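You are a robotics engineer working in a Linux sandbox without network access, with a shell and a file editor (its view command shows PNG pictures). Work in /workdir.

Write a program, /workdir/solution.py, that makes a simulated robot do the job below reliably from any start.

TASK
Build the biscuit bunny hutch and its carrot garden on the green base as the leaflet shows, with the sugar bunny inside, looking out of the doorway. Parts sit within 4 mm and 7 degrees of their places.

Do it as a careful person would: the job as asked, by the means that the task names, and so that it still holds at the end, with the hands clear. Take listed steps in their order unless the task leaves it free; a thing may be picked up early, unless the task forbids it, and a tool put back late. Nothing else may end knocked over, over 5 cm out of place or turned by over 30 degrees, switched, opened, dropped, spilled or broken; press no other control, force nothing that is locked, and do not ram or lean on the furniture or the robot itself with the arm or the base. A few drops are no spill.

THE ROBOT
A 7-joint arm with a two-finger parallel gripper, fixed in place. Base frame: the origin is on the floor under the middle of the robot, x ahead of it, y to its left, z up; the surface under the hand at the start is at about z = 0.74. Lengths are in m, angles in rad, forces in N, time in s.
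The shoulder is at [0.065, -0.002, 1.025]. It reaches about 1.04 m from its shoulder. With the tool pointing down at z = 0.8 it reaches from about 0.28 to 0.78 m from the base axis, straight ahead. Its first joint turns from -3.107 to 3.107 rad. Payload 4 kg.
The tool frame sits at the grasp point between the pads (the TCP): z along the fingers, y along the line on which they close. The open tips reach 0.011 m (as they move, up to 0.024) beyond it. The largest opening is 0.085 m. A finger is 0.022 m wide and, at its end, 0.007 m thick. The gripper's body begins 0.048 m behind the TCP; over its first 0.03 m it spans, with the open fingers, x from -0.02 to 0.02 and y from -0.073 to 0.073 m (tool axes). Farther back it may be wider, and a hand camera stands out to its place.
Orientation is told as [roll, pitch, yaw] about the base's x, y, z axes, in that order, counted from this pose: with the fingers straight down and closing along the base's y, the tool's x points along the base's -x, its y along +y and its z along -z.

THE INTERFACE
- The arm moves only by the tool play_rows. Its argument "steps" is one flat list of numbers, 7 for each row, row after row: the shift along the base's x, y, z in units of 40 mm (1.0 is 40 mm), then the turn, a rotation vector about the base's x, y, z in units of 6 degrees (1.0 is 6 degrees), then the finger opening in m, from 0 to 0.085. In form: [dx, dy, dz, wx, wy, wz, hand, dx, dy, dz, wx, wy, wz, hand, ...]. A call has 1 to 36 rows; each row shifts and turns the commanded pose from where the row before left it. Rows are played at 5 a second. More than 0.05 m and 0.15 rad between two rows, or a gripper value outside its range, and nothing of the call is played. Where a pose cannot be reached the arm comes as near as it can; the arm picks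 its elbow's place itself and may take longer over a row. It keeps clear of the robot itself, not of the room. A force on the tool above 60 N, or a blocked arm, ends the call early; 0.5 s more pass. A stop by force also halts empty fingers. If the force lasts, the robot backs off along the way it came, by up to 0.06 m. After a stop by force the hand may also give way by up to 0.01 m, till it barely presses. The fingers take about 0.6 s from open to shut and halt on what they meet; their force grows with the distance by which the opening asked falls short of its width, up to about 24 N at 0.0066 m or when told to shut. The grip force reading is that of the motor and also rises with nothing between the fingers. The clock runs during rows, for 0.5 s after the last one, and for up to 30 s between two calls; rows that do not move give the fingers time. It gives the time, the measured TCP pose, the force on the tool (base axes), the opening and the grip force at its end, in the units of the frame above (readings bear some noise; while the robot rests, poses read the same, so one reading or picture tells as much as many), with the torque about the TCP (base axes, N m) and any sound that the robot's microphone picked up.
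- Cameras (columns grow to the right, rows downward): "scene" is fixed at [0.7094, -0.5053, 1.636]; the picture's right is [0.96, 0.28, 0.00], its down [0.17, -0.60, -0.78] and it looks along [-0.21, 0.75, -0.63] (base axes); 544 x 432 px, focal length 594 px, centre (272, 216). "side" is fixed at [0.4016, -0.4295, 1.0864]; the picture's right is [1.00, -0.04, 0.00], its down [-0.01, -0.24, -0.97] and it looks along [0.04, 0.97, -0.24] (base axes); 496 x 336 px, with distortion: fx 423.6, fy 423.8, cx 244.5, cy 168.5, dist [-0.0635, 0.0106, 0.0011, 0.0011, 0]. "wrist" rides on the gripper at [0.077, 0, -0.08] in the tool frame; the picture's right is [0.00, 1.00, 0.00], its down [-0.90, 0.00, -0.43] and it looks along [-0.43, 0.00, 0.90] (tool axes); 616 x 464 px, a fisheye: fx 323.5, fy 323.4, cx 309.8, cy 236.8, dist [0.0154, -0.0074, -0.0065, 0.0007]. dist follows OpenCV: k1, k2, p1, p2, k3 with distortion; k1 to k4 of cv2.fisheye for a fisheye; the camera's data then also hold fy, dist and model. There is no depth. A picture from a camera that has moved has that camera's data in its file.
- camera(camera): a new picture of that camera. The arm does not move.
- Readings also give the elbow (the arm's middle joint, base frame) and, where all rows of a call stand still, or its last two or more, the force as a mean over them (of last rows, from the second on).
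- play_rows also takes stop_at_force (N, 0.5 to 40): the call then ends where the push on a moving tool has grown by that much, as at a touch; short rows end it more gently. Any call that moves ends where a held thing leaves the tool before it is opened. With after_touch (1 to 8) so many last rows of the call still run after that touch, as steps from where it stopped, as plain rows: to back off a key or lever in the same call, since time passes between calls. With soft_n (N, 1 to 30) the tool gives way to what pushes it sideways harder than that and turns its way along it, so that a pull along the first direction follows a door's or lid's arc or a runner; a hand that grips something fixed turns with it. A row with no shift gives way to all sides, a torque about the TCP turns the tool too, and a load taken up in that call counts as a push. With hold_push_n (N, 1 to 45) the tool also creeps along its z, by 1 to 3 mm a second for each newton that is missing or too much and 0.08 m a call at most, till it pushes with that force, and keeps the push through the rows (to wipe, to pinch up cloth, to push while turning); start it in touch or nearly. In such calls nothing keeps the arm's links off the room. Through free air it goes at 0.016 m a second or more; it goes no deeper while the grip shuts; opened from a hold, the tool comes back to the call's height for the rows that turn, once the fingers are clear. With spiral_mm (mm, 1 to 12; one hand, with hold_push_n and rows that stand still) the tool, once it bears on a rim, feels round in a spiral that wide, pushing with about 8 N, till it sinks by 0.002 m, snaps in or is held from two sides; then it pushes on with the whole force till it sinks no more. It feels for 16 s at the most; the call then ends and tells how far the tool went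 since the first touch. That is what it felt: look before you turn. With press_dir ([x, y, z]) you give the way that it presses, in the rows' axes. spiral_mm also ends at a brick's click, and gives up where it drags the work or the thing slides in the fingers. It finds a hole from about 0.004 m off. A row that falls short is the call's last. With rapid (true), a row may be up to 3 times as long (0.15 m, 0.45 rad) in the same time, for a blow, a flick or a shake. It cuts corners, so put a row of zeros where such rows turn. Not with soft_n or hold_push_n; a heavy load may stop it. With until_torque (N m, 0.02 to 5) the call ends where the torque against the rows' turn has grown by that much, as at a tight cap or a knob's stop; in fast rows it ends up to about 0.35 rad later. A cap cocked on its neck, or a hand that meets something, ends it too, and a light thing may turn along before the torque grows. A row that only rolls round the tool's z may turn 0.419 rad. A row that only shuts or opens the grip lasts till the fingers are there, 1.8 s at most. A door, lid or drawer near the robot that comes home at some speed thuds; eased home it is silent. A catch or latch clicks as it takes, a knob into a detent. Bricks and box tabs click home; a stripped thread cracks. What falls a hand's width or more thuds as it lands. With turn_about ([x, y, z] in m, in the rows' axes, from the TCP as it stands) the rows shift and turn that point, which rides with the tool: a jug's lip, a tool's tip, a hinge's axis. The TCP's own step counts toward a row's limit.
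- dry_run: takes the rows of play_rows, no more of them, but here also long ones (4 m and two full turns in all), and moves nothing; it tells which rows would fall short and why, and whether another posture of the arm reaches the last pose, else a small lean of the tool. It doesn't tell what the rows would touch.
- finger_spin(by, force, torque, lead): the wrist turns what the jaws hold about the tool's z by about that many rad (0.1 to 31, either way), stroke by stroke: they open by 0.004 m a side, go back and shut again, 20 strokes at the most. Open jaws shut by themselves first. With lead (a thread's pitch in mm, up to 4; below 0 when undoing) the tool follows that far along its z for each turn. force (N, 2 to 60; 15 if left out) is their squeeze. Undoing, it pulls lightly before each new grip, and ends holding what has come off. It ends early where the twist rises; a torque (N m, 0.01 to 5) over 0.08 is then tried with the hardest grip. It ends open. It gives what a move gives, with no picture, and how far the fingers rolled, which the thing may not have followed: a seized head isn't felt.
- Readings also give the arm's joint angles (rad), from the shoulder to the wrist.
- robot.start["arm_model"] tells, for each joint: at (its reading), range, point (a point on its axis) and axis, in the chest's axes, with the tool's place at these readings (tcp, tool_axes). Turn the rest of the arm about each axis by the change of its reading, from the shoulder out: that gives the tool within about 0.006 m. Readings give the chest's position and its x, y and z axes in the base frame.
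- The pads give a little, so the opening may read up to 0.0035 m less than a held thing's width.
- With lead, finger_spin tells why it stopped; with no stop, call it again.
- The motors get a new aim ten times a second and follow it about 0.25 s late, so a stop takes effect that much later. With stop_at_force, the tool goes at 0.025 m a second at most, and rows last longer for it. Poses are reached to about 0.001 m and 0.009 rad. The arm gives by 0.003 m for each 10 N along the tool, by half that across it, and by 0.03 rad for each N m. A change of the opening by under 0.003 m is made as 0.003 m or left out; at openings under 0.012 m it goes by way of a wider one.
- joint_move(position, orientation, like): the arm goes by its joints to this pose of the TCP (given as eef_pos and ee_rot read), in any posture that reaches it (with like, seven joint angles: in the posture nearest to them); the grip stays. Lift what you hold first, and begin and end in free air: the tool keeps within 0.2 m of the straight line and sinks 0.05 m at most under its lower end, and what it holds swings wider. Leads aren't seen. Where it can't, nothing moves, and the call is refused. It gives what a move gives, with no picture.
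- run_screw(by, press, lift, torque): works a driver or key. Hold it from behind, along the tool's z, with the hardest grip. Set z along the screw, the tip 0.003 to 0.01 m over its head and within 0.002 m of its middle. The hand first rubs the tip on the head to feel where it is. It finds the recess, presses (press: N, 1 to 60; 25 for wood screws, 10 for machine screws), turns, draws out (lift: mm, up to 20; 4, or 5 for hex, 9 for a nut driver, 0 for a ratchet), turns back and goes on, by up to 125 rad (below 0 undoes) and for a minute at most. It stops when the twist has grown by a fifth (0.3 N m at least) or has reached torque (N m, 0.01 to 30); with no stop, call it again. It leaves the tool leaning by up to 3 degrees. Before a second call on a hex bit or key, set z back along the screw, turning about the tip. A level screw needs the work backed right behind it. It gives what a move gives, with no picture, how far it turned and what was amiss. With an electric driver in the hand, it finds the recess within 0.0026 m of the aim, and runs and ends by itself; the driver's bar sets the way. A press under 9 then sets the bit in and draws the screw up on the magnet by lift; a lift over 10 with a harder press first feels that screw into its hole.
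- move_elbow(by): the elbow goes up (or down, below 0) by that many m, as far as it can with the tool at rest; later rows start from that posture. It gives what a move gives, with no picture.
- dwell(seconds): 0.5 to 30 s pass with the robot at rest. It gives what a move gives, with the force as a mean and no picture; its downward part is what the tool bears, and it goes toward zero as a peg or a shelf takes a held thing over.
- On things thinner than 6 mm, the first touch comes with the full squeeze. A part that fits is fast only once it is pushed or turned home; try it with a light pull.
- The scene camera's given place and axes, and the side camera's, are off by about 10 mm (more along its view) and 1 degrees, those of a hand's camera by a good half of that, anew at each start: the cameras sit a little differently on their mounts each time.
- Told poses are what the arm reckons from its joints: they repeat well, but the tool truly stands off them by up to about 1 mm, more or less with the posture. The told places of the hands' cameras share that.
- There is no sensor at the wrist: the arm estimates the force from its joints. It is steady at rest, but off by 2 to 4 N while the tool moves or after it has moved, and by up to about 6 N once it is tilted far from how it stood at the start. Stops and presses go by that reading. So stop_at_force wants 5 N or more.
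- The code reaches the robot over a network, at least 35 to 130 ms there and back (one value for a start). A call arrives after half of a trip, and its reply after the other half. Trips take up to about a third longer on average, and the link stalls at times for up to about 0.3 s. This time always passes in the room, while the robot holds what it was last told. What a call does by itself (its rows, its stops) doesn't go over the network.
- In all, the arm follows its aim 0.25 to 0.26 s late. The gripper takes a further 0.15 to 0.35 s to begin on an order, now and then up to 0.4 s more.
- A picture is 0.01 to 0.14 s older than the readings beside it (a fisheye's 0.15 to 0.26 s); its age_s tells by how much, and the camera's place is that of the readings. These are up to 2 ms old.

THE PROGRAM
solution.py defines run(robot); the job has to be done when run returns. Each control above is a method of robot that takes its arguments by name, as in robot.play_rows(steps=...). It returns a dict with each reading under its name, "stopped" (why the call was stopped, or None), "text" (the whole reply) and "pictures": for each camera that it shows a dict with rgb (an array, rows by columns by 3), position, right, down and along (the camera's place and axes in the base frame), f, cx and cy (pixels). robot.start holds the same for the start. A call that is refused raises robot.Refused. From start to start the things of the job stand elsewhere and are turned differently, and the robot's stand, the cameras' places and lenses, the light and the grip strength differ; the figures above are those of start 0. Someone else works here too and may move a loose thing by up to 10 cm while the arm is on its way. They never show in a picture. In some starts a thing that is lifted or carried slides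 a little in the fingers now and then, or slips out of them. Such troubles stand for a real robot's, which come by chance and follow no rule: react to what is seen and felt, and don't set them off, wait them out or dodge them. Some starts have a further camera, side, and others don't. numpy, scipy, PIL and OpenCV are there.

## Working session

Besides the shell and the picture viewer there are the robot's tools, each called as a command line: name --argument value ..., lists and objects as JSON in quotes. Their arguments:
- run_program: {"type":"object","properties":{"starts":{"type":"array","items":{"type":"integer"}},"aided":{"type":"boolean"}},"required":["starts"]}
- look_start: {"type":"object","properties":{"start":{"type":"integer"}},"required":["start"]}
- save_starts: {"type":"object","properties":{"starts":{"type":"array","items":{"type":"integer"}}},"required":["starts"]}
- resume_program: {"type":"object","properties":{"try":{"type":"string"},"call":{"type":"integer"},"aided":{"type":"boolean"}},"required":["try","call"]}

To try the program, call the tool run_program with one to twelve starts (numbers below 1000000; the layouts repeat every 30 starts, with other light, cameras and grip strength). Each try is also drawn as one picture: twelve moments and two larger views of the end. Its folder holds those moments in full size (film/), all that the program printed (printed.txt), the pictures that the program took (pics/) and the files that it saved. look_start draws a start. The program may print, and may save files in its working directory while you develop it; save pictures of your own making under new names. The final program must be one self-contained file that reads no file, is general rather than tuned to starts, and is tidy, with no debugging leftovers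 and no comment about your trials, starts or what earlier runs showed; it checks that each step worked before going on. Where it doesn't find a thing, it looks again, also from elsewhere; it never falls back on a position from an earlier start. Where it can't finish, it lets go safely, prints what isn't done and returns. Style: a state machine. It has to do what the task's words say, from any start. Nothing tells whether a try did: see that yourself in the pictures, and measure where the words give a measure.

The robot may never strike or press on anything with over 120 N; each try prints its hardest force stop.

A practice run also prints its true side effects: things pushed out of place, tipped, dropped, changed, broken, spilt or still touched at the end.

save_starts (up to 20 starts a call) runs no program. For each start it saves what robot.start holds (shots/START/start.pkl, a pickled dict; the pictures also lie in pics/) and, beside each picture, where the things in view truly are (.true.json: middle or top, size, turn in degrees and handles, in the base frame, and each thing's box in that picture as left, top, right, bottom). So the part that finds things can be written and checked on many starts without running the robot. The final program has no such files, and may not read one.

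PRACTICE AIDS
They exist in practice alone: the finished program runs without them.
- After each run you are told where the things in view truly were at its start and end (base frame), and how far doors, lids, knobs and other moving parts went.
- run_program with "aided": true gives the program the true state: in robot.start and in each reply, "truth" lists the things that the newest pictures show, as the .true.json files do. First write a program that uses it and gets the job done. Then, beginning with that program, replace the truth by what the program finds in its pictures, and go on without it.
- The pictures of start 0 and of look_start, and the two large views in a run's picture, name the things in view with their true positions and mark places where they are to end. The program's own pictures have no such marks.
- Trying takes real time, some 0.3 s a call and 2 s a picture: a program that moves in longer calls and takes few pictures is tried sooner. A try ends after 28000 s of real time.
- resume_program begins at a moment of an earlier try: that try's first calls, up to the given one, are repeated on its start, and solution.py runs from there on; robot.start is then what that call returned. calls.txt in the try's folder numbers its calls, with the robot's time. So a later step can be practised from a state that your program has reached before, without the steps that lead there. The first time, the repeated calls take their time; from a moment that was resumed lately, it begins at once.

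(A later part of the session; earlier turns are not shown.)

```bash
cd /workdir && cat src/g_kit.py src/b_models.py
```

```text
# ---------------------------------------------------------------------------------------------
# The parts, how they are held, and where the leaflet puts them
# ---------------------------------------------------------------------------------------------

class Grasp:
    """A way to hold a part: the tool's pose in the part's frame, the width that the pads meet, and the squeeze."""

    def __init__(self, T, width, squeeze, cost):
        self.T, self.width, self.squeeze, self.cost = T, width, squeeze, cost


def grasps(point, width, squeeze, bites, pitches, spins=((0, 0),), lying=False):
    """Ways to hold a part (mm, degrees).

    The pads close on a point, from any of the spins about the part's z (each with a cost) and with
    the fingers at any of the pitches. They reach beyond that point by one of the bites: with their
    tips or, on a part that lies, with their lowest corners.
    The opening asked lies under the part's width by the squeeze: brittle parts get little.
    """
    found = []
    for (spin, cost), pitch, bite in itertools.product(spins, pitches, bites):
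        cost += abs(abs(pitch) - pitches[0]) / 120 + (bites[0] - bite) / 15 + lying
        aside, angle = 0.0, pitch * DEG
        if lying and pitch % 90:
            bite /= abs(np.sin(angle)) + abs(np.cos(angle))
            aside = (bite - 11) * np.sign(np.sin(2 * angle))
        T = (shift(*np.multiply(point, MM)) @ turn(z=spin * DEG) @ turn(y=angle) @ DOWN
             @ shift(aside * MM, 0, bite * MM - tip_reach(width * MM)))
        found.append(Grasp(T, width * MM, squeeze * MM, cost))
    return found


HALF, ROUND = range(0, 180, 10), range(0, 360, 15)
LEVEL, SLOTTED = (8, 8, 0.5, 0.2, 0.2, 3), (6, 6, 1, 8, 1, 8)
PITCHES = (0, -10, 10, -20, 20, -30, 30, -40, 40, -50, 50)
LYING_PITCHES = [side * pitch for pitch in (50, 40, 60, 70, 90, 110, 130) for side in (1, -1)]
HALF_TURNS = [pose(), turn(z=np.pi)]
ALL_TURNS = [turn(z=spin * DEG) for spin in ROUND]
PANEL_FALLS = [(90, ROUND)] + [(lean, ROUND, 0, spin) for lean in (75, 55, 35, 10) for spin in (0, 90, 180, 270)]


def panel_kind(name, shape, count, ways, sort=PanelKind):
    return sort(name, shape, count, [(shape.colours[0], None, 0)], [(0, HALF, 10)], SLOTTED, 0.3, 0.28,
                PANEL_FALLS, HALF_TURNS, ways)


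def edge_grasps(x, heights, width):
    """Ways to take a panel that lies flat by two edges."""
    return [grasp for z in heights for grasp in grasps((x, 0, z), width, 3, (1.9,), LYING_PITCHES, [(90, 0)], True)]


GABLE_GRASPS = grasps((0, 0, 80), 6.5, 4, (10, 7), PITCHES)
DOORWAY_GABLES = panel_kind("doorway gable", DOORWAY_GABLE, 1,
                            GABLE_GRASPS + edge_grasps(31.25, (32,), 25.5) + edge_grasps(-31.25, (32,), 25.5), DoorwayKind)
WINDOW_GABLES = panel_kind("window gable", WINDOW_GABLE, 1, GABLE_GRASPS)
WALLS = panel_kind("biscuit wall", WALL, 2,
                   grasps((0, 0, 50), 6.8, 4, (10, 7, 4), PITCHES) + edge_grasps(0, (32, 44), 57.5), WallKind)
FENCES = panel_kind("sugar fence", FENCE, 3,
                    grasps((0, 0, 27), 7, 4, (7, 4), PITCHES) + edge_grasps(0, (21,), 71.4), FenceKind)
ROOFS = Kind("biscuit roof", ROOF, 2, [("pink", None, 0), ("leaf", [(0, 0, 15)], 0.5)], [(0, HALF)],
             (6, 6, 5, 8, 8, 8), 0.3, 0.13, [(18, ROUND), (0, ROUND, 0, 18), (0, ROUND, 0, 36), (36, ROUND)], HALF_TURNS,
             grasps((0, 0, 15), 14.7, 2.4, (6, 4, 2), PITCHES[:5], [(spin, (spin % 90 > 0) / 5) for spin in ROUND[:12]]))
ROLLS = RollKind("wafer roll", ROLL, 1, [("rings", [(0, 0, z) for z in range(-40, 41, 5)], 0)],
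                 [(90, range(0, 180, 6))], (6, 6, 6, 8, 8, 1), 0.15, 0.25, [(78, ROUND), (60, ROUND), (40, ROUND)],
                 [spin @ flip for spin in ALL_TURNS for flip in (pose(), turn(x=np.pi))],
                 grasps((0, 0, 0), 12.4, 0.8, (3, 2), (90, 80, 100, 70, 110))
                 + grasps((0, 0, 24), 12.4, 0.8, (3, 2), (90, 70, 110), [(0, 1.5)]))
END_TO_END = [Grasp(shift(y=aside * MM, z=23.5 * MM) @ turn(y=90 * DEG) @ DOWN @ turn(z=90 * DEG)
                    @ shift(z=bite * MM - tip_reach(47 * MM)), 47 * MM, 4 * MM, 2 + abs(aside) / 5 + (5 - bite) / 3)
              for aside in (0, -4, 4) for bite in (5, 3)]
CARROTS = CarrotKind("marzipan carrot", CARROT, 4, [("orange", None, 0), ("leaf", [(0, 0, 42)], 0.5)],
                     [(0, [0]), (88, ROUND), (60, ROUND)], (5, 5, 3, 1, 1, 0.1), 0.1, 0.25, [(30, ROUND), (115, ROUND)], ALL_TURNS,
                     grasps((0, 0, 28), 14.8, 3, (6, 3, 0), PITCHES)
                     + grasps((0, 0, 27), 14.8, 3, (5.5, 4), LYING_PITCHES, lying=True)
                     + grasps((0, 0, 11), 14.2, 3, (5.5, 4), (90, 110, 130), [(0, 1)], True) + END_TO_END)
BUNNY_SPINS = [(spin, np.cos(spin * DEG) ** 4 + (spin > 180) / 4) for spin in ROUND]
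BUNNIES = BunnyKind("sugar bunny", BUNNY, 1, [("sugar", core(BUNNY, "white") / MM, 0)],
                    [(0, [0]), (90, ROUND), (65, ROUND)], (6, 6, 2, 1, 1, 15), 0.3, 0.13, [(35, ROUND), (110, ROUND)], [pose()],
                    grasps((0, 0, 11), 26.3, 3, (3.5, 2), PITCHES, BUNNY_SPINS)
                    + grasps((0, 0, 12), 26.3, 3, (7,), LYING_PITCHES, BUNNY_SPINS, True))
PANEL_KINDS = [DOORWAY_GABLES, WINDOW_GABLES, WALLS, FENCES]
PART_KINDS = [*PANEL_KINDS, ROOFS, ROLLS, CARROTS, BUNNIES]


def along(outline, height, spacing=15):
    """Points along an open outline at one height."""
    return [(*point, height) for a, b in zip(outline, outline[1:])
            for point in np.linspace(a, b, int(length(np.subtract(b, a)) / spacing) + 1, endpoint=False)]


def rack_kind(name, width, depth, height):
    shape = Shape([Solid(slab(rounded(width, depth, 4), 0, height), "white")], spacing=5 * MM, flat=True)
    inner, outer = (rectangle(0, 0, width + more, depth + more) for more in (-10, 16))
    signs = [("white", along(inner + inner[:1], height), 0), ("wood", along(outer + outer[:1], height), 0.2)]
    return Kind(name, shape, 1, signs, [(0, range(0, 180, 3))], LEVEL)


TRAY = rack_kind("tray", 270, 104, 5)
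FIXTURE_KINDS = [
    Kind("leaflet", LEAFLET, 1, [("white", along([(-204, 4), (204, 4)], 7), 0),
                                 ("wood", along([(-222, 40), (-222, -9), (222, -9), (222, 40)], 0), 0)],
         [(0, range(-12, 13, 2))], LEVEL),
    rack_kind("wall rack", 126, 200, 14), rack_kind("fence rack", 110, 210, 14), TRAY,
    Kind("bottle", BOTTLE, 4, [("sugar", lathe([(12, 68), (0, 88)], 8), 0), ("wood", lathe([(26, 72)], 12), 0.3)],
         [(0, [0])], LEVEL, least=0.17)]


class Part:
    """A part that has been found, and the place that it has been put in, if any."""

    def __init__(self, kind, T):
        self.kind, self.T, self.place, self.views, self.is_stuck = kind, T, None, [], False

    @property
    def thing(self):
        return self.kind.shape, self.T

    @property
    def centre(self):
        return self.kind.centre(self.T)

    @property
    def is_askew(self):
        """Whether it lies or leans, or rests on something else."""
        return abs(tilt(self.T) - tilt(self.kind.rests[0][0])) > (3 if self.kind is ROOFS else 12) * DEG


class Place:
    """Where a part goes in the base's frame, and how deep (mm) it sits there in a slot or a hole."""

    def __init__(self, name, kind, position, depth, rotation=pose()):
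        self.name, self.kind, self.depth = name, kind, depth * MM
        self.T = shift(*np.multiply(position, MM)) @ rotation


ACROSS = turn(z=90 * DEG)
STEPS = [
    [Place("the bunny", BUNNIES, (-60, -5, 10), 6)],
    [Place("the window gable", WINDOW_GABLES, (-60, 37, 4), 12)],
    [Place("a side wall", WALLS, (x, 0, 4), 12, ACROSS) for x in (-99, -21)],
    [Place("the doorway gable", DOORWAY_GABLES, (-60, -37, 4), 12)],
    [Place("a roof", ROOFS, (-60 + 24.4 * side, 0, 85.3), 0, turn(y=side * SLOPE)) for side in (-1, 1)],
    [Place("the wafer roll", ROLLS, (-60, 0, 108.8), 0, turn(x=90 * DEG) @ ACROSS)],
    [Place("a carrot", CARROTS, (x, y, 4), 12) for x in (40, 80) for y in (19, -19)],
    [Place("a fence", FENCES, (62, 50, 4), 12), Place("a fence", FENCES, (112, 0, 4), 12, ACROSS),
     Place("a fence", FENCES, (62, -50, 4), 12)],
]
PLACES = [place for step in STEPS for place in step]
ROOF_STEP, FENCE_STEP = STEPS[4], STEPS[7]
ON_HUTCH = STEPS[4] + STEPS[5]
# The slots in which a wall or a fence may stand for a while, to be taken up with another grasp
SPARE_SLOTS = [Place("a spare slot", kind, (0, 0, 0), 12, slot.T) for kind in (WALLS, FENCES) for slot in FENCE_STEP]


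def block(xs, ys, zs, flat=False):
    return Shape([Solid(box(xs, ys, zs), "wood")], spacing=0.1, flat=flat)


IN_PLACE = (2, 2, 1.5, 5, 5, 10) * MM_DEG
BASE_DRIFT = (1, 1, 0.2, 0.05, 0.05, 0.3) * MM_DEG
NEAR_ENOUGH, TRUE_ENOUGH = 3.2 * MM, 5.5 * DEG
WORK_AREA = (-0.44, -0.28), (0.56, 0.25)
TABLE_TOP = block((-600, 800), (-400, 400), (-100, 0), flat=True)
OUT_OF_BOUNDS = [(block((-700, -455), (-400, 400), (0, 800)), pose()), (block((-600, 800), (255, 500), (0, 800)), pose()),
                 (LEAFLET, shift(0.65, 0.075))]
UNSEEN = [(block((-400, 600), (-260, 250), (0, 100)), pose()), (LEAFLET, shift(-0.05, 0.08)), (LEAFLET, shift(0.07, 0.08))]


class Scene:
    """What is known of the table: the base, the things around it, and the parts."""

    def __init__(self, base):
        self.base, self.fixtures, self.parts = base, [], []

    def things(self, without=None):
        """The shapes and poses of all that is known. A roof in its place lies as the gables make it lie."""
        return [(BASE, self.base), *self.fixtures] + [(ROOF, self.goal(part.place)) if part.place in ROOF_STEP else part.thing
                                                      for part in self.parts if part is not without]

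    def on_base(self, things):
        return [(shape, self.base @ T) for shape, T in things]

    def obstacles(self, without=None):
        """All that the hand keeps clear of; before the first survey, all room that things may take up."""
        unseen = [] if self.fixtures else UNSEEN
        return self.things(without) + self.on_base([(TABLE_TOP, pose()), *OUT_OF_BOUNDS, *unseen])

    def part_at(self, place):
        return next((part for part in self.parts if part.place is place), None)

    def goal(self, place):
        """The pose for a place. What lies on the hutch goes by where the gables stand in their slots."""
        gables = [self.part_at(step[0]) for step in (STEPS[1], STEPS[3])]
        if place not in ON_HUTCH or None in gables:
            return self.base @ place.T
        back, front = (carry(inverse(self.base @ gable.place.T) @ gable.T, (0, 0, 0.07))[0] for gable in gables)
        ridge = (-60 * MM, 0, 0)
        return self.base @ shift((back + front) / 2) @ turned_about(place.T, ridge, UP * (front - back) / (74 * MM))

    def lying_over(self, place):
        """The topmost of the parts that lie on the hutch and have to come off before a place can be worked at."""
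        later = {other.kind for other in PLACES[PLACES.index(place):]} - {place.kind}
        over = [part for part in self.parts if part.kind in later and part.centre[2] > TABLE + 75 * MM]
        return max(over, key=lambda part: part.centre[2], default=None)

    def is_in_place(self, part, place):
        """Whether a part is in a place, well within what the task allows."""
        goal, kind = self.base @ place.T, part.kind
        misses = [inverse(goal @ twin) @ part.T for twin in kind.twins]
        angle = min(tilt(miss) if kind.is_round else length(rotation_vector(miss)) for miss in misses)
        _off(self, part, place, goal, angle)  #DEV
        return length(part.centre - kind.centre(goal)) < NEAR_ENOUGH and angle < TRUE_ENOUGH

    def confirm(self, part, play=None):
        """Fits a part to its views; tells whether they, and the last one above all, show it there."""
        kind, others = part.kind, self.things(part)
        T, share = part.T, 0.0
        for start in kind.variants(part.T):
            if share < CLEARLY * kind.least:
                T, share = max((T, share), kind.refine(start, part.views, others, play), key=lambda found: found[1])
        last, extent = agreement(kind.shape, T, part.views[-1:], others)
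        _confirmed(self, part, T, share, last)  #DEV
        if part.place is None:
            seen = share > kind.least and (1.5 * last > kind.least or extent < 60) and kind.is_evident(T, part.views, share)
        else:
            seen = share > 0.7 * kind.least
        if seen:
            part.T = T
        return seen

    def doubtful(self, views):
        """The parts that these views should show in their places, and don't. Under the roof nothing shows or stirs."""
        doubts, covered = [], (BUNNIES, WALLS) if any(map(self.part_at, ROOF_STEP)) else ()
        for part in self.parts:
            if part.place is not None and part.kind not in covered and agreement(*part.thing, views, self.things(part))[1] > 200:
                part.views = sorted(views, key=lambda view: agreement(*part.thing, [view], self.things(part))[1])[-4:]
                if not (self.confirm(part, IN_PLACE) and self.is_in_place(part, part.place)):
                    doubts.append(part)
        return doubts

    def move_base(self, base):
        for part in self.parts:
            if part.place is not None:
                part.T = base @ inverse(self.base) @ part.T
        self.base = base

    def confirm_base(self, views, load=None):
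        """Fits the base to fresh views; tells whether they show it where it was."""
        others = self.things(load)[1:]
        base = fit(BASE, self.base, views, BASE_DRIFT, others, (6, 4, 3, 2))
        share = agreement(BASE, base, views, others)
        _note("   base %.2f %d" % share, _r(offset(self.base, base)))  #DEV
        if share[0] > 0.2:
            self.move_base(base)
        return share[0] > 0.2

    def find_base_again(self, views):
        """Follows the base if it has been moved."""
        if not self.confirm_base(views):
            base = max((spot_base(view, self.base[:3, 3], 0.3, 3 * MM) for view in views[:4]), key=lambda found: found[0])[1]
            self.move_base(fit(BASE, base, views, LEVEL * MM_DEG, reaches=(16, 16, 10, 6, 4, 3, 2)))

    def missing(self):
        """For each kind of part, how many have not been found."""
        return {kind: kind.count - sum(part.kind is kind for part in self.parts) for kind in PART_KINDS}

    def take_stock(self, views, load=None):
        """Finds the fixtures and the loose parts anew: first those that clearly rest as usual, then the others."""
        volume = whole = Volume(self.base, *WORK_AREA, views)
        loose = [part for part in self.parts if part.place is None and part is not load]
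        self.fixtures, self.parts = [], [part for part in self.parts if part not in loose]
        for kind in FIXTURE_KINDS:
            self.fixtures += [(kind.shape, T) for T, _ in recognise(volume, kind, kind.count, views, self.things(load))]
        for fallen in (False, True):
            wanted = [(kind, count) for kind, count in self.missing().items() if count]
            if fallen and wanted:
                volume = Volume(self.base, *WORK_AREA, views, [part.thing for part in self.parts if part is not load])
            for kind, count in wanted:
                crowd = self.on_base(OUT_OF_BOUNDS)
                if kind is BUNNIES:
                    crowd += [part.thing for part in self.parts if part.kind in PANEL_KINDS and part.place is None]
                goals = [self.goal(place) for place in PLACES if place.kind is kind and not self.part_at(place)]
                hints = [part.T for part in loose if part.kind is kind]
                if fallen:
                    goals = [T for goal in goals for T in kind.near_misses(goal)]
                    hints = [T for hint in hints for T in kind.variants(hint)]
                hints = [(whole.score_at(kind.signs, T), T) for T in goals + hints]
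                found = recognise(volume, kind, count, views, self.things(load), crowd, hints, fallen)
                self.parts += [Part(kind, T) for T, share in found
                               if fallen or (share > CLEARLY * kind.least and kind.is_evident(T, views, share))]


# ---------------------------------------------------------------------------------------------
# The kit, what stands around it, and the hand (outlines in mm)
# ---------------------------------------------------------------------------------------------

TABLE = 0.74
SLOPE = 32 * DEG

# name: (log red/green, log blue/green), their spreads, the least brightness
COLOURS = {
    "green": ((-0.53, -0.69), (0.25, 0.3), 0.1),
    "biscuit": ((0.39, -0.62), (0.12, 0.24), 0.1),
    "orange": ((0.7, -1.15), (0.2, 0.45), 0.08),
    "yellow": ((0.09, -0.75), (0.1, 0.33), 0.15),
    "pink": ((0.37, 0.14), (0.2, 0.17), 0.15),
    "rose": ((0.48, 0.08), (0.3, 0.17), 0.15),
    "wafer": ((0.2, -0.45), (0.11, 0.2), 0.4),
    "cocoa": ((0.4, -0.5), (0.25, 0.35), 0.03),
    "lime": ((-0.3, -0.72), (0.2, 0.3), 0.06),
    "leaf": ((-0.45, -0.85), (0.45, 0.5), 0.04),
    "white": ((0.04, -0.06), (0.12, 0.18), 0.38),
    "wood": ((0.23, -0.35), (0.09, 0.15), 0.1),
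}

SLOTS = ([rectangle(-60, y, 90.3, 8.4) for y in (-37, 37)] + [rectangle(x, 0, 8.4, 59.8) for x in (-99, -21)]
         + [rectangle(62, y, 74.4, 8.4) for y in (-50, 50)] + [rectangle(112, 0, 8.4, 74.4)]
         + [circle(x, y, 7, 14) for x in (40, 80) for y in (-19, 19)])
BASE = Shape([Solid(slab(rounded(256, 132, 5), 0, 16), "green")],
             Marks(SLOTS, 16, "green", "hollow", 3 * MM), spacing=4 * MM, creases=False, flat=True)


def gable_shape(doorway):
    """A gable: the slopes end in hooks that hold the roof."""
    def eave(along, above):
        return along * np.cos(SLOPE) + above * np.sin(SLOPE), 95 - along * np.sin(SLOPE) + above * np.cos(SLOPE)

    right, left = mirrored([eave(56, 0), eave(56, -8)])
    outlines = [[(0, 95), *right, *left], *mirrored([eave(56, 6), eave(62, 6), (44, 45.5), eave(56, -14)])]
    if doorway:
        outlines += mirrored([(18.5, 0), (44, 0), (44, 62), (18.5, 62)])
        outlines += mirrored([(18.5, 40.5), (15.7, 50.3), (18.5, 62)])
        outlines += mirrored([(15.7, 50.3), (8.7, 56.8), (18.5, 62)])
        outlines += mirrored([(8.7, 56.8), (0, 59), (0, 62), (18.5, 62)])
    else:
        outlines.append(rectangle(0, 31, 88, 62))
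    return Shape([Solid(panel(outline, 6), "biscuit") for outline in outlines])


def fence_shape():
    pickets = [[(x - 5.95, 31), (x - 5.95, 32.5), (x, 37.3), (x + 5.95, 32.5), (x + 5.95, 31)]
               for x in (np.arange(6) - 2.5) * 11.9]
    return Shape([Solid(panel(outline, 6.4), "yellow") for outline in [rectangle(0, 16.25, 71.4, 32.5), *pickets]])


def roll_shape():
    cuts = np.r_[-45, np.repeat(np.arange(-36, 37, 12), 2) + np.tile([-1.5, 1.5], 7), 45]
    return Shape([Solid(slab(circle(0, 0, 6.5 + i % 2 / 10, 12), *cuts[i:i + 2]), ("wafer", "cocoa")[i % 2])
                  for i in range(15)], spacing=3 * MM)


def bunny_shape():
    """The bunny looks along its -y."""
    solids = [Solid(lathe([(12, 0), (13, 5.8), (13.3, 11.5), (11.6, 16.2), (9.6, 20.1), (6.3, 24)]), "white"),
              Solid(egg((0, -2.5, 29.6), (9.2, 9.2, 8.3)), "white"),
              Solid(egg((0, 12, 9.3), (3.2, 3.2, 3.2), 4, 8), "white"),
              Solid(egg((0, -11.9, 29), (1.5, 0.5, 1.2), 3, 6), "rose")]
    for x in (-4.3, 4.3):
        eye = carry(turn(-0.3, 0, x / 9), egg((0, 0, 0), (1.3, 0.3, 1.3), 3, 8)) + (x, -10.6, 32.1)
        solids += [Solid(egg((x, -0.3, 43), (3.6, 1.6, 8.4), 6, 8), "white"),
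                   Solid(egg((x, -2.1, 43), (1.8, 0.3, 6), 5, 6), "rose"), Solid(eye, "dark")]
    return Shape(solids, creases=False)


WINDOW_GABLE, DOORWAY_GABLE = gable_shape(False), gable_shape(True)
WALL = Shape([Solid(panel(rectangle(0, 29.6, 57.5, 59.2), 6.2), "biscuit")])
FENCE, ROLL, BUNNY = fence_shape(), roll_shape(), bunny_shape()
ROOF = Shape([Solid(slab(rectangle(0, 0, 53.2, 97.2), 0, 5.8), "biscuit"),
              Solid(slab(rectangle(0, 0, 49.8, 93.8), 5.9, 7.3), "pink"),
              Solid(lathe([(7.4, 7.4), (7.4, 19.2), (5.9, 21.9), (2.5, 23.3)], 16), "lime")], spacing=2.5 * MM, creases=False)
CARROT = Shape([Solid(lathe([(4, 0), (6.1, 12), (7.4, 27), (6.9, 32.7), (3.7, 34.8)], 16), "orange"),
                Solid(lathe([(2, 33.8), (5.4, 46), (3.9, 47)], 8), "leaf")], creases=False)

LEAFLET = Shape([Solid([(x, y, z) for x in (-210, 210) for y, z in ((0, 0), (141, 265), (141, 0))], "white")],
                spacing=8 * MM, creases=False)
BOTTLE = Shape([Solid(lathe([(17, 0), (17, 62)], 12), "dark"), Solid(lathe([(17, 62), (17, 72), (4, 102)], 12), "white")],
               spacing=5 * MM, creases=False)

WIDE_OPEN = 0.085
WRIST = Shape([Solid(points, "dark") for points in (
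    slab(circle(0, 0, 42, 10), -137, -90), box((-57, -30), (-19, 19), (-123, -79)),
    box((30, 98), (-26, 26), (-119, -82)), box((0, 81), (-46, 46), (-166, -136)),
    slab(circle(0, 0, 48, 10), -360, -137))], spacing=8 * MM)


def tip_reach(gap):
    """How far the finger tips stand beyond the TCP at this opening."""
    return np.sqrt(57.5 ** 2 - (gap / MM / 2 - 5.5) ** 2) * MM - 33.3 * MM


@lru_cache(maxsize=None)
def _fingers(half):
    tip = tip_reach(2 * half * MM) / MM
    pieces = [box((-11, 11), (half, half + 7), (tip - 38, tip)),
              box((-7.5, 7.5), (half + 7, half + 13.5), (tip - 38, tip - 6)),
              box((-15, 15), (half, half + 32), (tip - 52, tip - 36)) + box((-19, 19), (6, 66 + half / 5), (-85, -60))]
    return Shape([Solid(np.multiply(piece, (1, side, 1)), "dark") for piece in pieces for side in (-1, 1)]
                 + [Solid(box((-20, 20), (-42, 42), (-100, -48)), "dark")], spacing=4 * MM)


def fingers(gap):
    """The gripper at this opening, in the tool's frame."""
    return _fingers(round(gap / MM * 2) / 4)
```

```bash
cd /workdir && cat src/h_planner.py src/f_arm.py
```

```text
# ---------------------------------------------------------------------------------------------
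# Planning: grasps, ways and points of view
# ---------------------------------------------------------------------------------------------

APPROACH_ROOM, RELEASE_ROOM, SLACK = 13 * MM, 8 * MM, 5.5 * MM
FAIR_COST, STAGE_COST = 6.0, 4.0


def strain(T):
    """A cost for how awkwardly the arm holds a pose."""
    span, bend, roll = posture(T)
    slant = np.pi - tilt(T)
    return (slant / 2 + slant ** 2 + 2 * max(0, abs(roll) - 2.4) + 4 * max(0, 0.3 - bend)
            + 15 * max(0, span - 0.715, 0.35 - span))


class Stance:
    """How the hand stands at a part that has pose T; its cost is inf if it can't.

    held: the tool while it holds the part. At the end of the arm's reach it leans about the part's foot.
    loose: the tool with the part free between the fingers; it leans about the finger tips instead.
    clear: the tool drawn back till the tips are past the part.
    """

    def __init__(self, kind, T, grasp, room, cost=0.0):
        self.kind, self.T, self.grasp, self.opening, self.cost = kind, T, grasp, grasp.width + room, np.inf
        self.held = self.loose = ideal = T @ grasp.T
        if ideal[2, 2] > -0.45 or self.opening > WIDE_OPEN:
            return
        tips = carry(ideal, (0, 0, tip_reach(grasp.width)))
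        if not reachable(ideal):
            self.held, self.loose = leaned(ideal, T[:3, 3], 10 * DEG), leaned(ideal, tips, 13 * DEG)
            if self.held is None or self.loose is None or not reachable(self.held):
                return
        back = ((tips - carry(T, kind.shape.corners)) @ ideal[:3, 2]).max() + 15 * MM
        self.clear = within_reach(self.loose @ shift(z=-np.clip(back, 45 * MM, 65 * MM)))
        self.lean = 0.0 if self.held is ideal else length(offset(ideal, self.held)[3:])
        if reachable(self.clear):
            self.cost = cost + strain(self.held) + 9 * self.lean

    def moved(self, move):
        """The same stance after a small move of the part."""
        stance = Stance(self.kind, move @ self.T, self.grasp, self.opening - self.grasp.width)
        if stance.cost == np.inf:
            raise Interrupted("the part is out of reach")
        return stance

    def lifted(self, height):
        """The tool with the part raised straight up."""
        return within_reach(raised(self.held, height), self.T[:3, 3] + height * UP)

    def crowding(self, obstacles):
        """A cost for how near the hand comes to other things; inf if it would touch one."""
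        poses = [self.loose, *line(self.loose, self.clear, 25 * MM), self.lifted(20 * MM)]
        ground, others = ([thing for thing in obstacles if thing[0].flat == flat] for flat in (True, False))
        jaws = [(fingers(self.grasp.width), self.held)] + [(fingers(self.opening), T) for T in poses]
        cost = 0.0
        for bodies, things, least, ample in (
                (jaws, ground, 0.4 * MM, 3 * MM), (jaws, others, 0.7 * MM, 8 * MM),
                ([(WRIST, T) for T in poses], obstacles + [(self.kind.shape, self.T)], 6 * MM, 20 * MM)):
            gap = clearance(bodies, things, ample)
            if gap < least:
                return np.inf
            cost += (ample / gap - 1) / 3
        return cost


@lru_cache(maxsize=None)
def fits_around(kind, grasp, room):
    """Whether the hand, opened by so much more than a grasp takes, keeps clear of the part itself."""
    return clearance([(fingers(grasp.width + room), grasp.T)], [(kind.shape, pose())], 2 * MM) > 1.2 * MM


class Stop:
    """Where a part rests, now or in a place that it may go to, and the stances that the hand can take there."""

    def __init__(self, scene, part, place=None):
        self.kind, self.place, self.obstacles = part.kind, place, scene.obstacles(part)
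        self.options, self.best = {}, {}
        T = part.T if place is None else scene.goal(place)
        if self.kind.is_round and tilt(T) > 10 * DEG:
            T = T @ turn(z=np.arctan2(T[2, 1], T[2, 0]))
        # Where the fingers need the room, a small part is let go a little high.
        drops = (0, 2, 4) if place in PLACES and self.kind in (BUNNIES, CARROTS) else (0,)
        self.poses = [(drop / 5, raised(T, drop * MM) @ twin) for drop in drops for twin in self.kind.twins]
        self.rooms = [(0, APPROACH_ROOM), (1 / 3, RELEASE_ROOM)] if place is None else [(0, RELEASE_ROOM)]

    def within_reach(self, grasp):
        """The stances with a grasp that the arm can reach, the cheapest first."""
        if grasp not in self.options:
            stances = [Stance(self.kind, T, grasp, room, cost + more) for cost, T in self.poses
                       if T[2, :3] @ grasp.T[:3, 2] < -0.45 for more, room in self.rooms]
            self.options[grasp] = sorted((s for s in stances if s.cost < np.inf), key=lambda stance: stance.cost)
        return self.options[grasp]

    def stance(self, grasp):
        """The best of them that keeps clear of everything, and its cost."""
        if grasp not in self.best:
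            best = None, np.inf
            for stance in self.within_reach(grasp):
                if stance.cost < best[1] and fits_around(self.kind, grasp, stance.opening - grasp.width):
                    best = min(best, (stance, stance.cost + stance.crowding(self.obstacles)), key=lambda entry: entry[1])
            self.best[grasp] = best
        return self.best[grasp]


def link(start, end, limit=np.inf):
    """The best stance for taking a part from one stop to another, and the whole cost; None if none is under the limit."""
    best = None
    for grasp in start.kind.grasps:
        if grasp.cost < limit and start.within_reach(grasp) and end.within_reach(grasp):
            if grasp.cost + start.within_reach(grasp)[0].cost + end.within_reach(grasp)[0].cost < limit:
                stance, cost = start.stance(grasp)
                if grasp.cost + cost < limit and grasp.cost + cost + end.stance(grasp)[1] < limit:
                    best, limit = stance, grasp.cost + cost + end.stance(grasp)[1]
    return best, limit


def best_pair(scene, parts, places):
    """The part and the place to go on with, and a stance for taking it there directly if there is one.

    A part that is in a place already comes first. Of those that lie askew, small ones go early, while there is
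    room to bring them in aslant, and panels go last.
    """
    best, limit = None, np.inf
    for (rank, place), part in itertools.product(enumerate(places), parts):
        there = length(part.centre - part.kind.centre(scene.goal(place))) < 12 * MM
        bias = rank / 2 - 40 * there + part.is_askew * (12 if part.kind in PANEL_KINDS else -12)
        stance, cost = link(Stop(scene, part), Stop(scene, part, place), min(10, limit - bias))
        if bias + cost < limit - 1e-9:
            best, limit = (part, place, stance), bias + cost
    return best


def free_spots(scene, part, count=3):
    """Points on the table or the tray, in the base's frame, that have the most room around them."""
    things = [(shape, inverse(scene.base) @ T) for shape, T in scene.things(part)]
    points = np.array([(u, v, 0) for u in np.arange(-0.33, 0.43, 0.015) for v in np.arange(-0.2, 0.06, 0.015)])
    room = np.full(len(points), 0.1)
    for shape, T in things:
        if shape is TRAY.shape:
            beyond = (np.abs(carry(inverse(T), points)) - shape.high)[:, :2].max(1)
            points[beyond < 0, 2] = shape.high[2]
            room = np.minimum(room, 3 * (np.abs(beyond) - part.kind.shape.radius) + 0.04)
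        else:
            corners = carry(T, shape.corners)[:, :2]
            sides = ConvexHull(corners).equations
            room = np.minimum(room, (points[:, :2] @ sides[:, :2].T + sides[:, 2]).max(1))
    merit = room - np.abs(np.linalg.norm(carry(scene.base, points)[:, :2], axis=1) - 0.55) / 4
    spots = []
    for i in np.argsort(-merit):
        if len(spots) < count and room[i] > part.kind.shape.radius + 6 * MM:
            if all(length(points[i] - spot) > 0.08 for spot in spots):
                spots.append(points[i])
    return spots


def stages(scene, part):
    """Stops at which a part may be set down on its way, to be taken up with another grasp."""
    kind = part.kind
    places = [slot for slot in SPARE_SLOTS if slot.kind is kind
              and not lies_within(carry(scene.goal(slot), (0, 0, 20 * MM)), scene.things(part))]
    upper_side = 90 * DEG if kind in PANEL_KINDS else np.arctan2(part.T[2, 1], part.T[2, 0])
    lying = turn(y=-90 * DEG) @ turn(z=-upper_side)
    for spot in free_spots(scene, part):
        for rest in {ROOFS: [pose()], BUNNIES: [pose(), lying]}.get(kind, [lying]):
            rest = shift(*-carry(rest, kind.shape.middle)[:2], -carry(rest, kind.shape.corners)[:, 2].min()) @ rest
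            places += [Place("a free spot", kind, spot / MM, 0, turn(z=yaw * DEG) @ rest) for yaw in range(0, 360, 45)]
    return [Stop(scene, part, place) for place in places]


def plan_route(scene, part, place):
    """The stance for taking up a part and where to put it: in its place, or else at a stage on the way there.

    With no place given any stage will do. Both are None if there is no route.
    """
    start = Stop(scene, part)
    goal = place and Stop(scene, part, place)
    stance, cost = link(start, goal) if goal else (None, np.inf)
    best = (stance, place) if stance else (None, None)
    if cost < FAIR_COST:
        return best
    others = stages(scene, part)
    rest = {stop: STAGE_COST + (link(stop, goal, cost - STAGE_COST)[1] if goal else 0) for stop in others}
    for _ in range(2):
        for stop in sorted(others, key=rest.get):
            if rest[stop] < cost:
                stance, first = link(start, stop, cost - rest[stop])
                if stance:
                    best, cost = (stance, stop.place), first + rest[stop]
        if cost < np.inf:
            break
        onward = sorted((stop for stop in others if rest[stop] < np.inf), key=rest.get)[:4]
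        rest = {stop: min((STAGE_COST + link(stop, then)[1] + rest[then] for then in onward), default=np.inf)
                for stop in others}
    return best


def plan_way(start, roll, goal, shapes, obstacles):
    """Poses from start to goal along which the shapes (each with its pose on the tool) keep clear."""
    def gap(poses):
        return clearance([(shape, T @ mount) for T in poses for shape, mount in shapes], obstacles, 0.02)

    ample = min(0.018, gap([start]) - MM, gap([goal]) - MM)
    top, best = max(start[2, 3], goal[2, 3]), (0.0, None)
    for rise, inward, pace in itertools.product((0, 0.03, 0.06, 0.1, 0.15, 0.2), (0, 0.07), ((0, 1), (0, 0.3), (0.7, 1))):
        A, B = (within_reach(shift(*-inward * unit([*T[:2, 3], 0]) + UP * (top + rise - T[2, 3])) @ T) for T in (start, goal))
        up, down = line(start, A, 0.025), line(B, goal, 0.025)
        across = [within_reach(T) for T in sweep_to(A, B, roll, pace)]
        way = up + across + down
        if all(abs(posture(T)[1]) < 2.05 for T in way):
            middle = gap(across)
            if middle > min(best[0], 0.018):
                whole = gap([T for P, Q in zip(way, way[1:]) for T in line(P, Q, 0.015, 0.07)])
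                if middle >= 0.018 and whole >= ample:
                    return way
                best = max(best, (whole, way), key=lambda entry: entry[0])
    return best[1]


def has_room(scene, T):
    """Whether the arm can bring the open hand to a pose, well clear of everything."""
    return reachable(T) and clearance([(fingers(WIDE_OPEN), T), (WRIST, T)], scene.obstacles(), 0.02) > 0.018


def plan_overview(scene, point, bearing, slant, distance):
    """A tool pose that sees a point toward a bearing, from at least a distance; None if there is none."""
    poses = (looking_at(point, ray_toward(bearing, slant), bearing, distance + more) for more in np.arange(0, 0.16, 0.03))
    return next((T for T in poses if has_room(scene, T)), None)


def plan_view(scene, point, bearings, roll, nearest=0.17):
    """A tool pose that sees a point closely, looking toward about one of the bearings; None if there is none."""
    options = []
    for bearing, turned, slant, more, facing in itertools.product(
            bearings, (0, -25, 25), (40, 25), (0, 0.05, 0.11), range(0, 360, 30)):
        ray = ray_toward(bearing + turned * DEG, slant * DEG)
        T = looking_at(point, ray, bearing + facing * DEG, nearest + more)
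        bent = np.arccos(min(1, (T @ CAMERA)[:3, 2] @ ray))
        cost = strain(T) + abs(posture(T)[2] - roll) / 6 + abs(turned) / 60 + (40 - slant) / 40 + 6 * more + 2 * bent
        options.append((cost, T))
    free = (T for _, T in sorted(options, key=lambda option: option[0]) if has_room(scene, T))
    around = [thing for thing in scene.things() if not lies_within(point, [thing])]
    fallback = None
    for T in itertools.islice(free, 40):
        eye = (T @ CAMERA)[:3, 3]
        if not hidden(eye, point[None], around).any():
            return T
        if fallback is None and not hidden(eye, point[None], scene.fixtures).any():
            fallback = T
    return fallback


# ---------------------------------------------------------------------------------------------
# The arm
# ---------------------------------------------------------------------------------------------

SHOULDER = np.array([0.06, 0.0, 1.025])
UPPER_ARM, FOREARM, HAND = 0.4208, 0.3143, 0.3095
NEAREST, FARTHEST = 0.33, 0.729
DOWN = pose(np.diag([-1.0, 1.0, -1.0]))
CAMERA = shift(0.077, 0, -0.08) @ turn(y=-25.4 * DEG) @ turn(z=90 * DEG)


def wrist_of(T):
    return T[:3, 3] - HAND * T[:3, 2]


def posture(T):
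    """With the elbow up: the wrist's distance from the shoulder, its bend and its roll."""
    to, axis = wrist_of(T) - SHOULDER, T[:3, 2]
    span, hinge = length(to), unit([-to[1], to[0], 0])
    dip = np.arccos(np.clip((span ** 2 + FOREARM ** 2 - UPPER_ARM ** 2) / (2 * span * FOREARM), -1, 1))
    forearm = carry(turn(*hinge * dip), to / span)
    joint = np.cross(forearm, axis)
    side = 1.0 if joint @ hinge >= 0 else -1.0
    x, y = side * joint @ T[:3, :2]
    return span, side * np.arctan2(length(joint), forearm @ axis), np.arctan2(x, -y)


def reachable(T):
    span, bend, roll = posture(T)
    return NEAREST - 0.01 < span < FARTHEST + 0.002 and abs(bend) < 2.0 and abs(roll) < 2.85


def within_reach(T, pivot=None):
    """T, leaned about a point (its own origin if none) by as little as brings it within reach."""
    pivot = T[:3, 3] if pivot is None else pivot
    hand, arm = wrist_of(T) - pivot, SHOULDER - pivot
    a, b, span = length(hand), length(arm), length(hand - arm)
    angles = [np.arccos(np.clip((a * a + b * b - s * s) / (2 * a * b), -1, 1))
              for s in (span, np.clip(span, NEAREST, FARTHEST))]
    return turned_about(T, pivot, unit(np.cross(hand, arm)) * (angles[0] - angles[1]))


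def leaned(T, pivot, most):
    """T, leaned sideways about a point till it is just within reach; None if that takes too much."""
    angles = np.linspace(-most, most, 81)
    angles = angles[np.argsort(np.abs(angles))]
    turns = angles[:, None] * unit(np.cross(T[:3, 1], UP))
    wrists = pivot + Rotation.from_rotvec(turns).apply(wrist_of(T) - pivot)
    near = np.flatnonzero(np.linalg.norm(wrists - SHOULDER, axis=1) <= FARTHEST)
    return turned_about(T, pivot, turns[near[0]]) if len(near) else None


def raised(T, height):
    return shift(z=height) @ T


def looking_at(point, ray, bearing, distance):
    """The tool pose, turned toward a bearing, whose camera sees a point along a ray."""
    T = turn(z=bearing) @ DOWN
    T = turn(*rotation_vector(T @ CAMERA @ upright_on(ray @ (T @ CAMERA)[:3, :3]) @ inverse(T @ CAMERA))) @ T
    T[:3, 3] = point - carry(T @ CAMERA, (0, 0, distance))
    return within_reach(T, point)


def ray_toward(bearing, slant):
    """The direction that is slanted from straight down toward a bearing."""
    return np.array([np.sin(slant) * np.cos(bearing), np.sin(slant) * np.sin(bearing), -np.cos(slant)])


def line(A, B, stride, swing=0.12):
    """Poses from A (left out) straight to B, at most a stride and a swing apart."""
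    travel, spin = B[:3, 3] - A[:3, 3], rotation_vector(B @ inverse(A))
    n = max(1, int(np.ceil(max(length(travel) / stride, length(spin) / swing))))
    return [pose((turn(*spin * i / n) @ A)[:3, :3], A[:3, 3] + travel * i / n) for i in range(1, n + 1)]


def bearing_of(T):
    return float(np.arctan2(*(wrist_of(T) - SHOULDER)[1::-1]))


def sweep_to(A, B, roll=None, pace=(0, 1), stride=0.035):
    """Poses from A to B that turn the wrist, now at this roll, the way that its range allows.

    With no roll given it takes the shorter way. The turn is made between the two shares of the travel in pace.
    """
    leans = [upright_on(-T[:3, 2]) for T in (A, B)]
    yaws = [heading(inverse(lean) @ T @ DOWN) for lean, T in zip(leans, (A, B))]
    wanted = 0.0 if roll is None else posture(B)[2] - roll + wrap(bearing_of(B) - bearing_of(A))
    spin = wanted + wrap(yaws[1] - yaws[0] - wanted)
    first, last = (rotation_vector(lean) for lean in leans)
    travel, poses = B[:3, 3] - A[:3, 3], []
    for start, end, before, after in ((0, pace[0], 0, 0), (*pace, 0, 1), (pace[1], 1, 1, 1)):
        swing = (abs(spin) + length(last - first)) * (after - before)
        n = int(np.ceil(max(length(travel) * (end - start) / stride, swing / 0.13, after - before)))
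        for gone, turned in np.linspace((start, before), (end, after), n + 1)[1:]:
            poses.append(shift(*A[:3, 3] + travel * gone) @ turn(*first + (last - first) * turned)
                         @ turn(z=yaws[0] + spin * turned) @ DOWN)
    return poses


class Interrupted(Exception):
    """A move ended early."""


class Dropped(Interrupted):
    """What the fingers held has slipped out."""


class Arm:
    """The robot's controls in terms of tool poses."""

    def __init__(self, robot):
        self.robot = robot
        self.read(robot.start)
        self.home = self.T
        self.opening = min(self.gap, WIDE_OPEN)

    def read(self, reply):
        self.T = pose(Rotation.from_euler("xyz", reply["ee_rot"]).as_matrix(), reply["eef_pos"]) @ DOWN
        self.gap, self.grip = reply["finger_gap"], reply["grip_force"]
        twist, bend, self.roll = reply["joint angles"][4:]
        self.is_turned_over = abs(twist) > 2 or bend < -0.9

    def rows(self, poses):
        rows, last = [], self.T
        for goal in poses:
            for T in line(last, goal, 0.045, 0.145):
                rows.append([*(T[:3, 3] - last[:3, 3]) / 0.04, *rotation_vector(T @ inverse(last)) / (6 * DEG),
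                             self.opening])
                last = T
        return np.array(rows)

    def play(self, poses, **options):
        """Goes through the poses; tells why it stopped early, if it did."""
        rows = self.rows(poses)
        for i in range(0, len(rows), 36):
            reply = self.robot.play_rows(steps=rows[i:i + 36].ravel().tolist(), **options)
            self.read(reply)
            if reply["stopped"] and "left the tool" in reply["stopped"]:
                raise Dropped(reply["stopped"])
            if reply["stopped"]:
                return reply["stopped"]
        return None

    def follow(self, poses):
        """Goes through the poses and comes to rest at the last."""
        stopped = self.play([*poses, poses[-1]])
        if stopped or not self.is_at(poses[-1], 6 * MM, 3 * DEG):
            raise Interrupted(stopped or "the arm fell short")

    def is_at(self, T, distance, angle):
        miss = offset(self.T, T)
        return length(miss[:3]) < distance and length(miss[3:]) < angle

    def settle(self, T, grasp=pose()):
        """Goes straight to a pose nearby, as exactly as the arm can; with a grasp, it minds the held part's foot."""
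        foot = inverse(grasp)[:3, 3]
        for _ in range(3):
            if length(carry(T, foot) - carry(self.T, foot)) > 0.35 * MM or not self.is_at(T, MM, 0.3 * DEG):
                self.follow(line(self.T, T, 15 * MM))

    def feel(self, poses, force):
        """Goes slowly through the poses; tells whether a touch ended the move."""
        return bool(self.play(poses, stop_at_force=force))

    def back_off(self, height, force):
        """Goes up by feel, and eases the wrist if it is rolled to its end."""
        easing = turn(z=self.roll - np.clip(self.roll, -2.85, 2.85))
        self.feel(line(self.T, within_reach(raised(self.T, height)) @ easing, 5 * MM), force)

    def straighten(self):
        """From near the place where it began, takes the arm back to the posture that it had there."""
        start = self.robot.start
        self.read(self.robot.joint_move(position=list(start["eef_pos"]), orientation=list(start["ee_rot"]),
                                        like=list(start["joint angles"])))

    def set_opening(self, opening):
        self.opening = float(np.clip(opening, 0, WIDE_OPEN))
        self.play([self.T] * 4)

    def snap(self):
        """A wrist picture, and the fingers as they stand in it."""
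        return self.robot.camera(camera="wrist")["pictures"]["wrist"], [(fingers(self.gap), self.T)]
```

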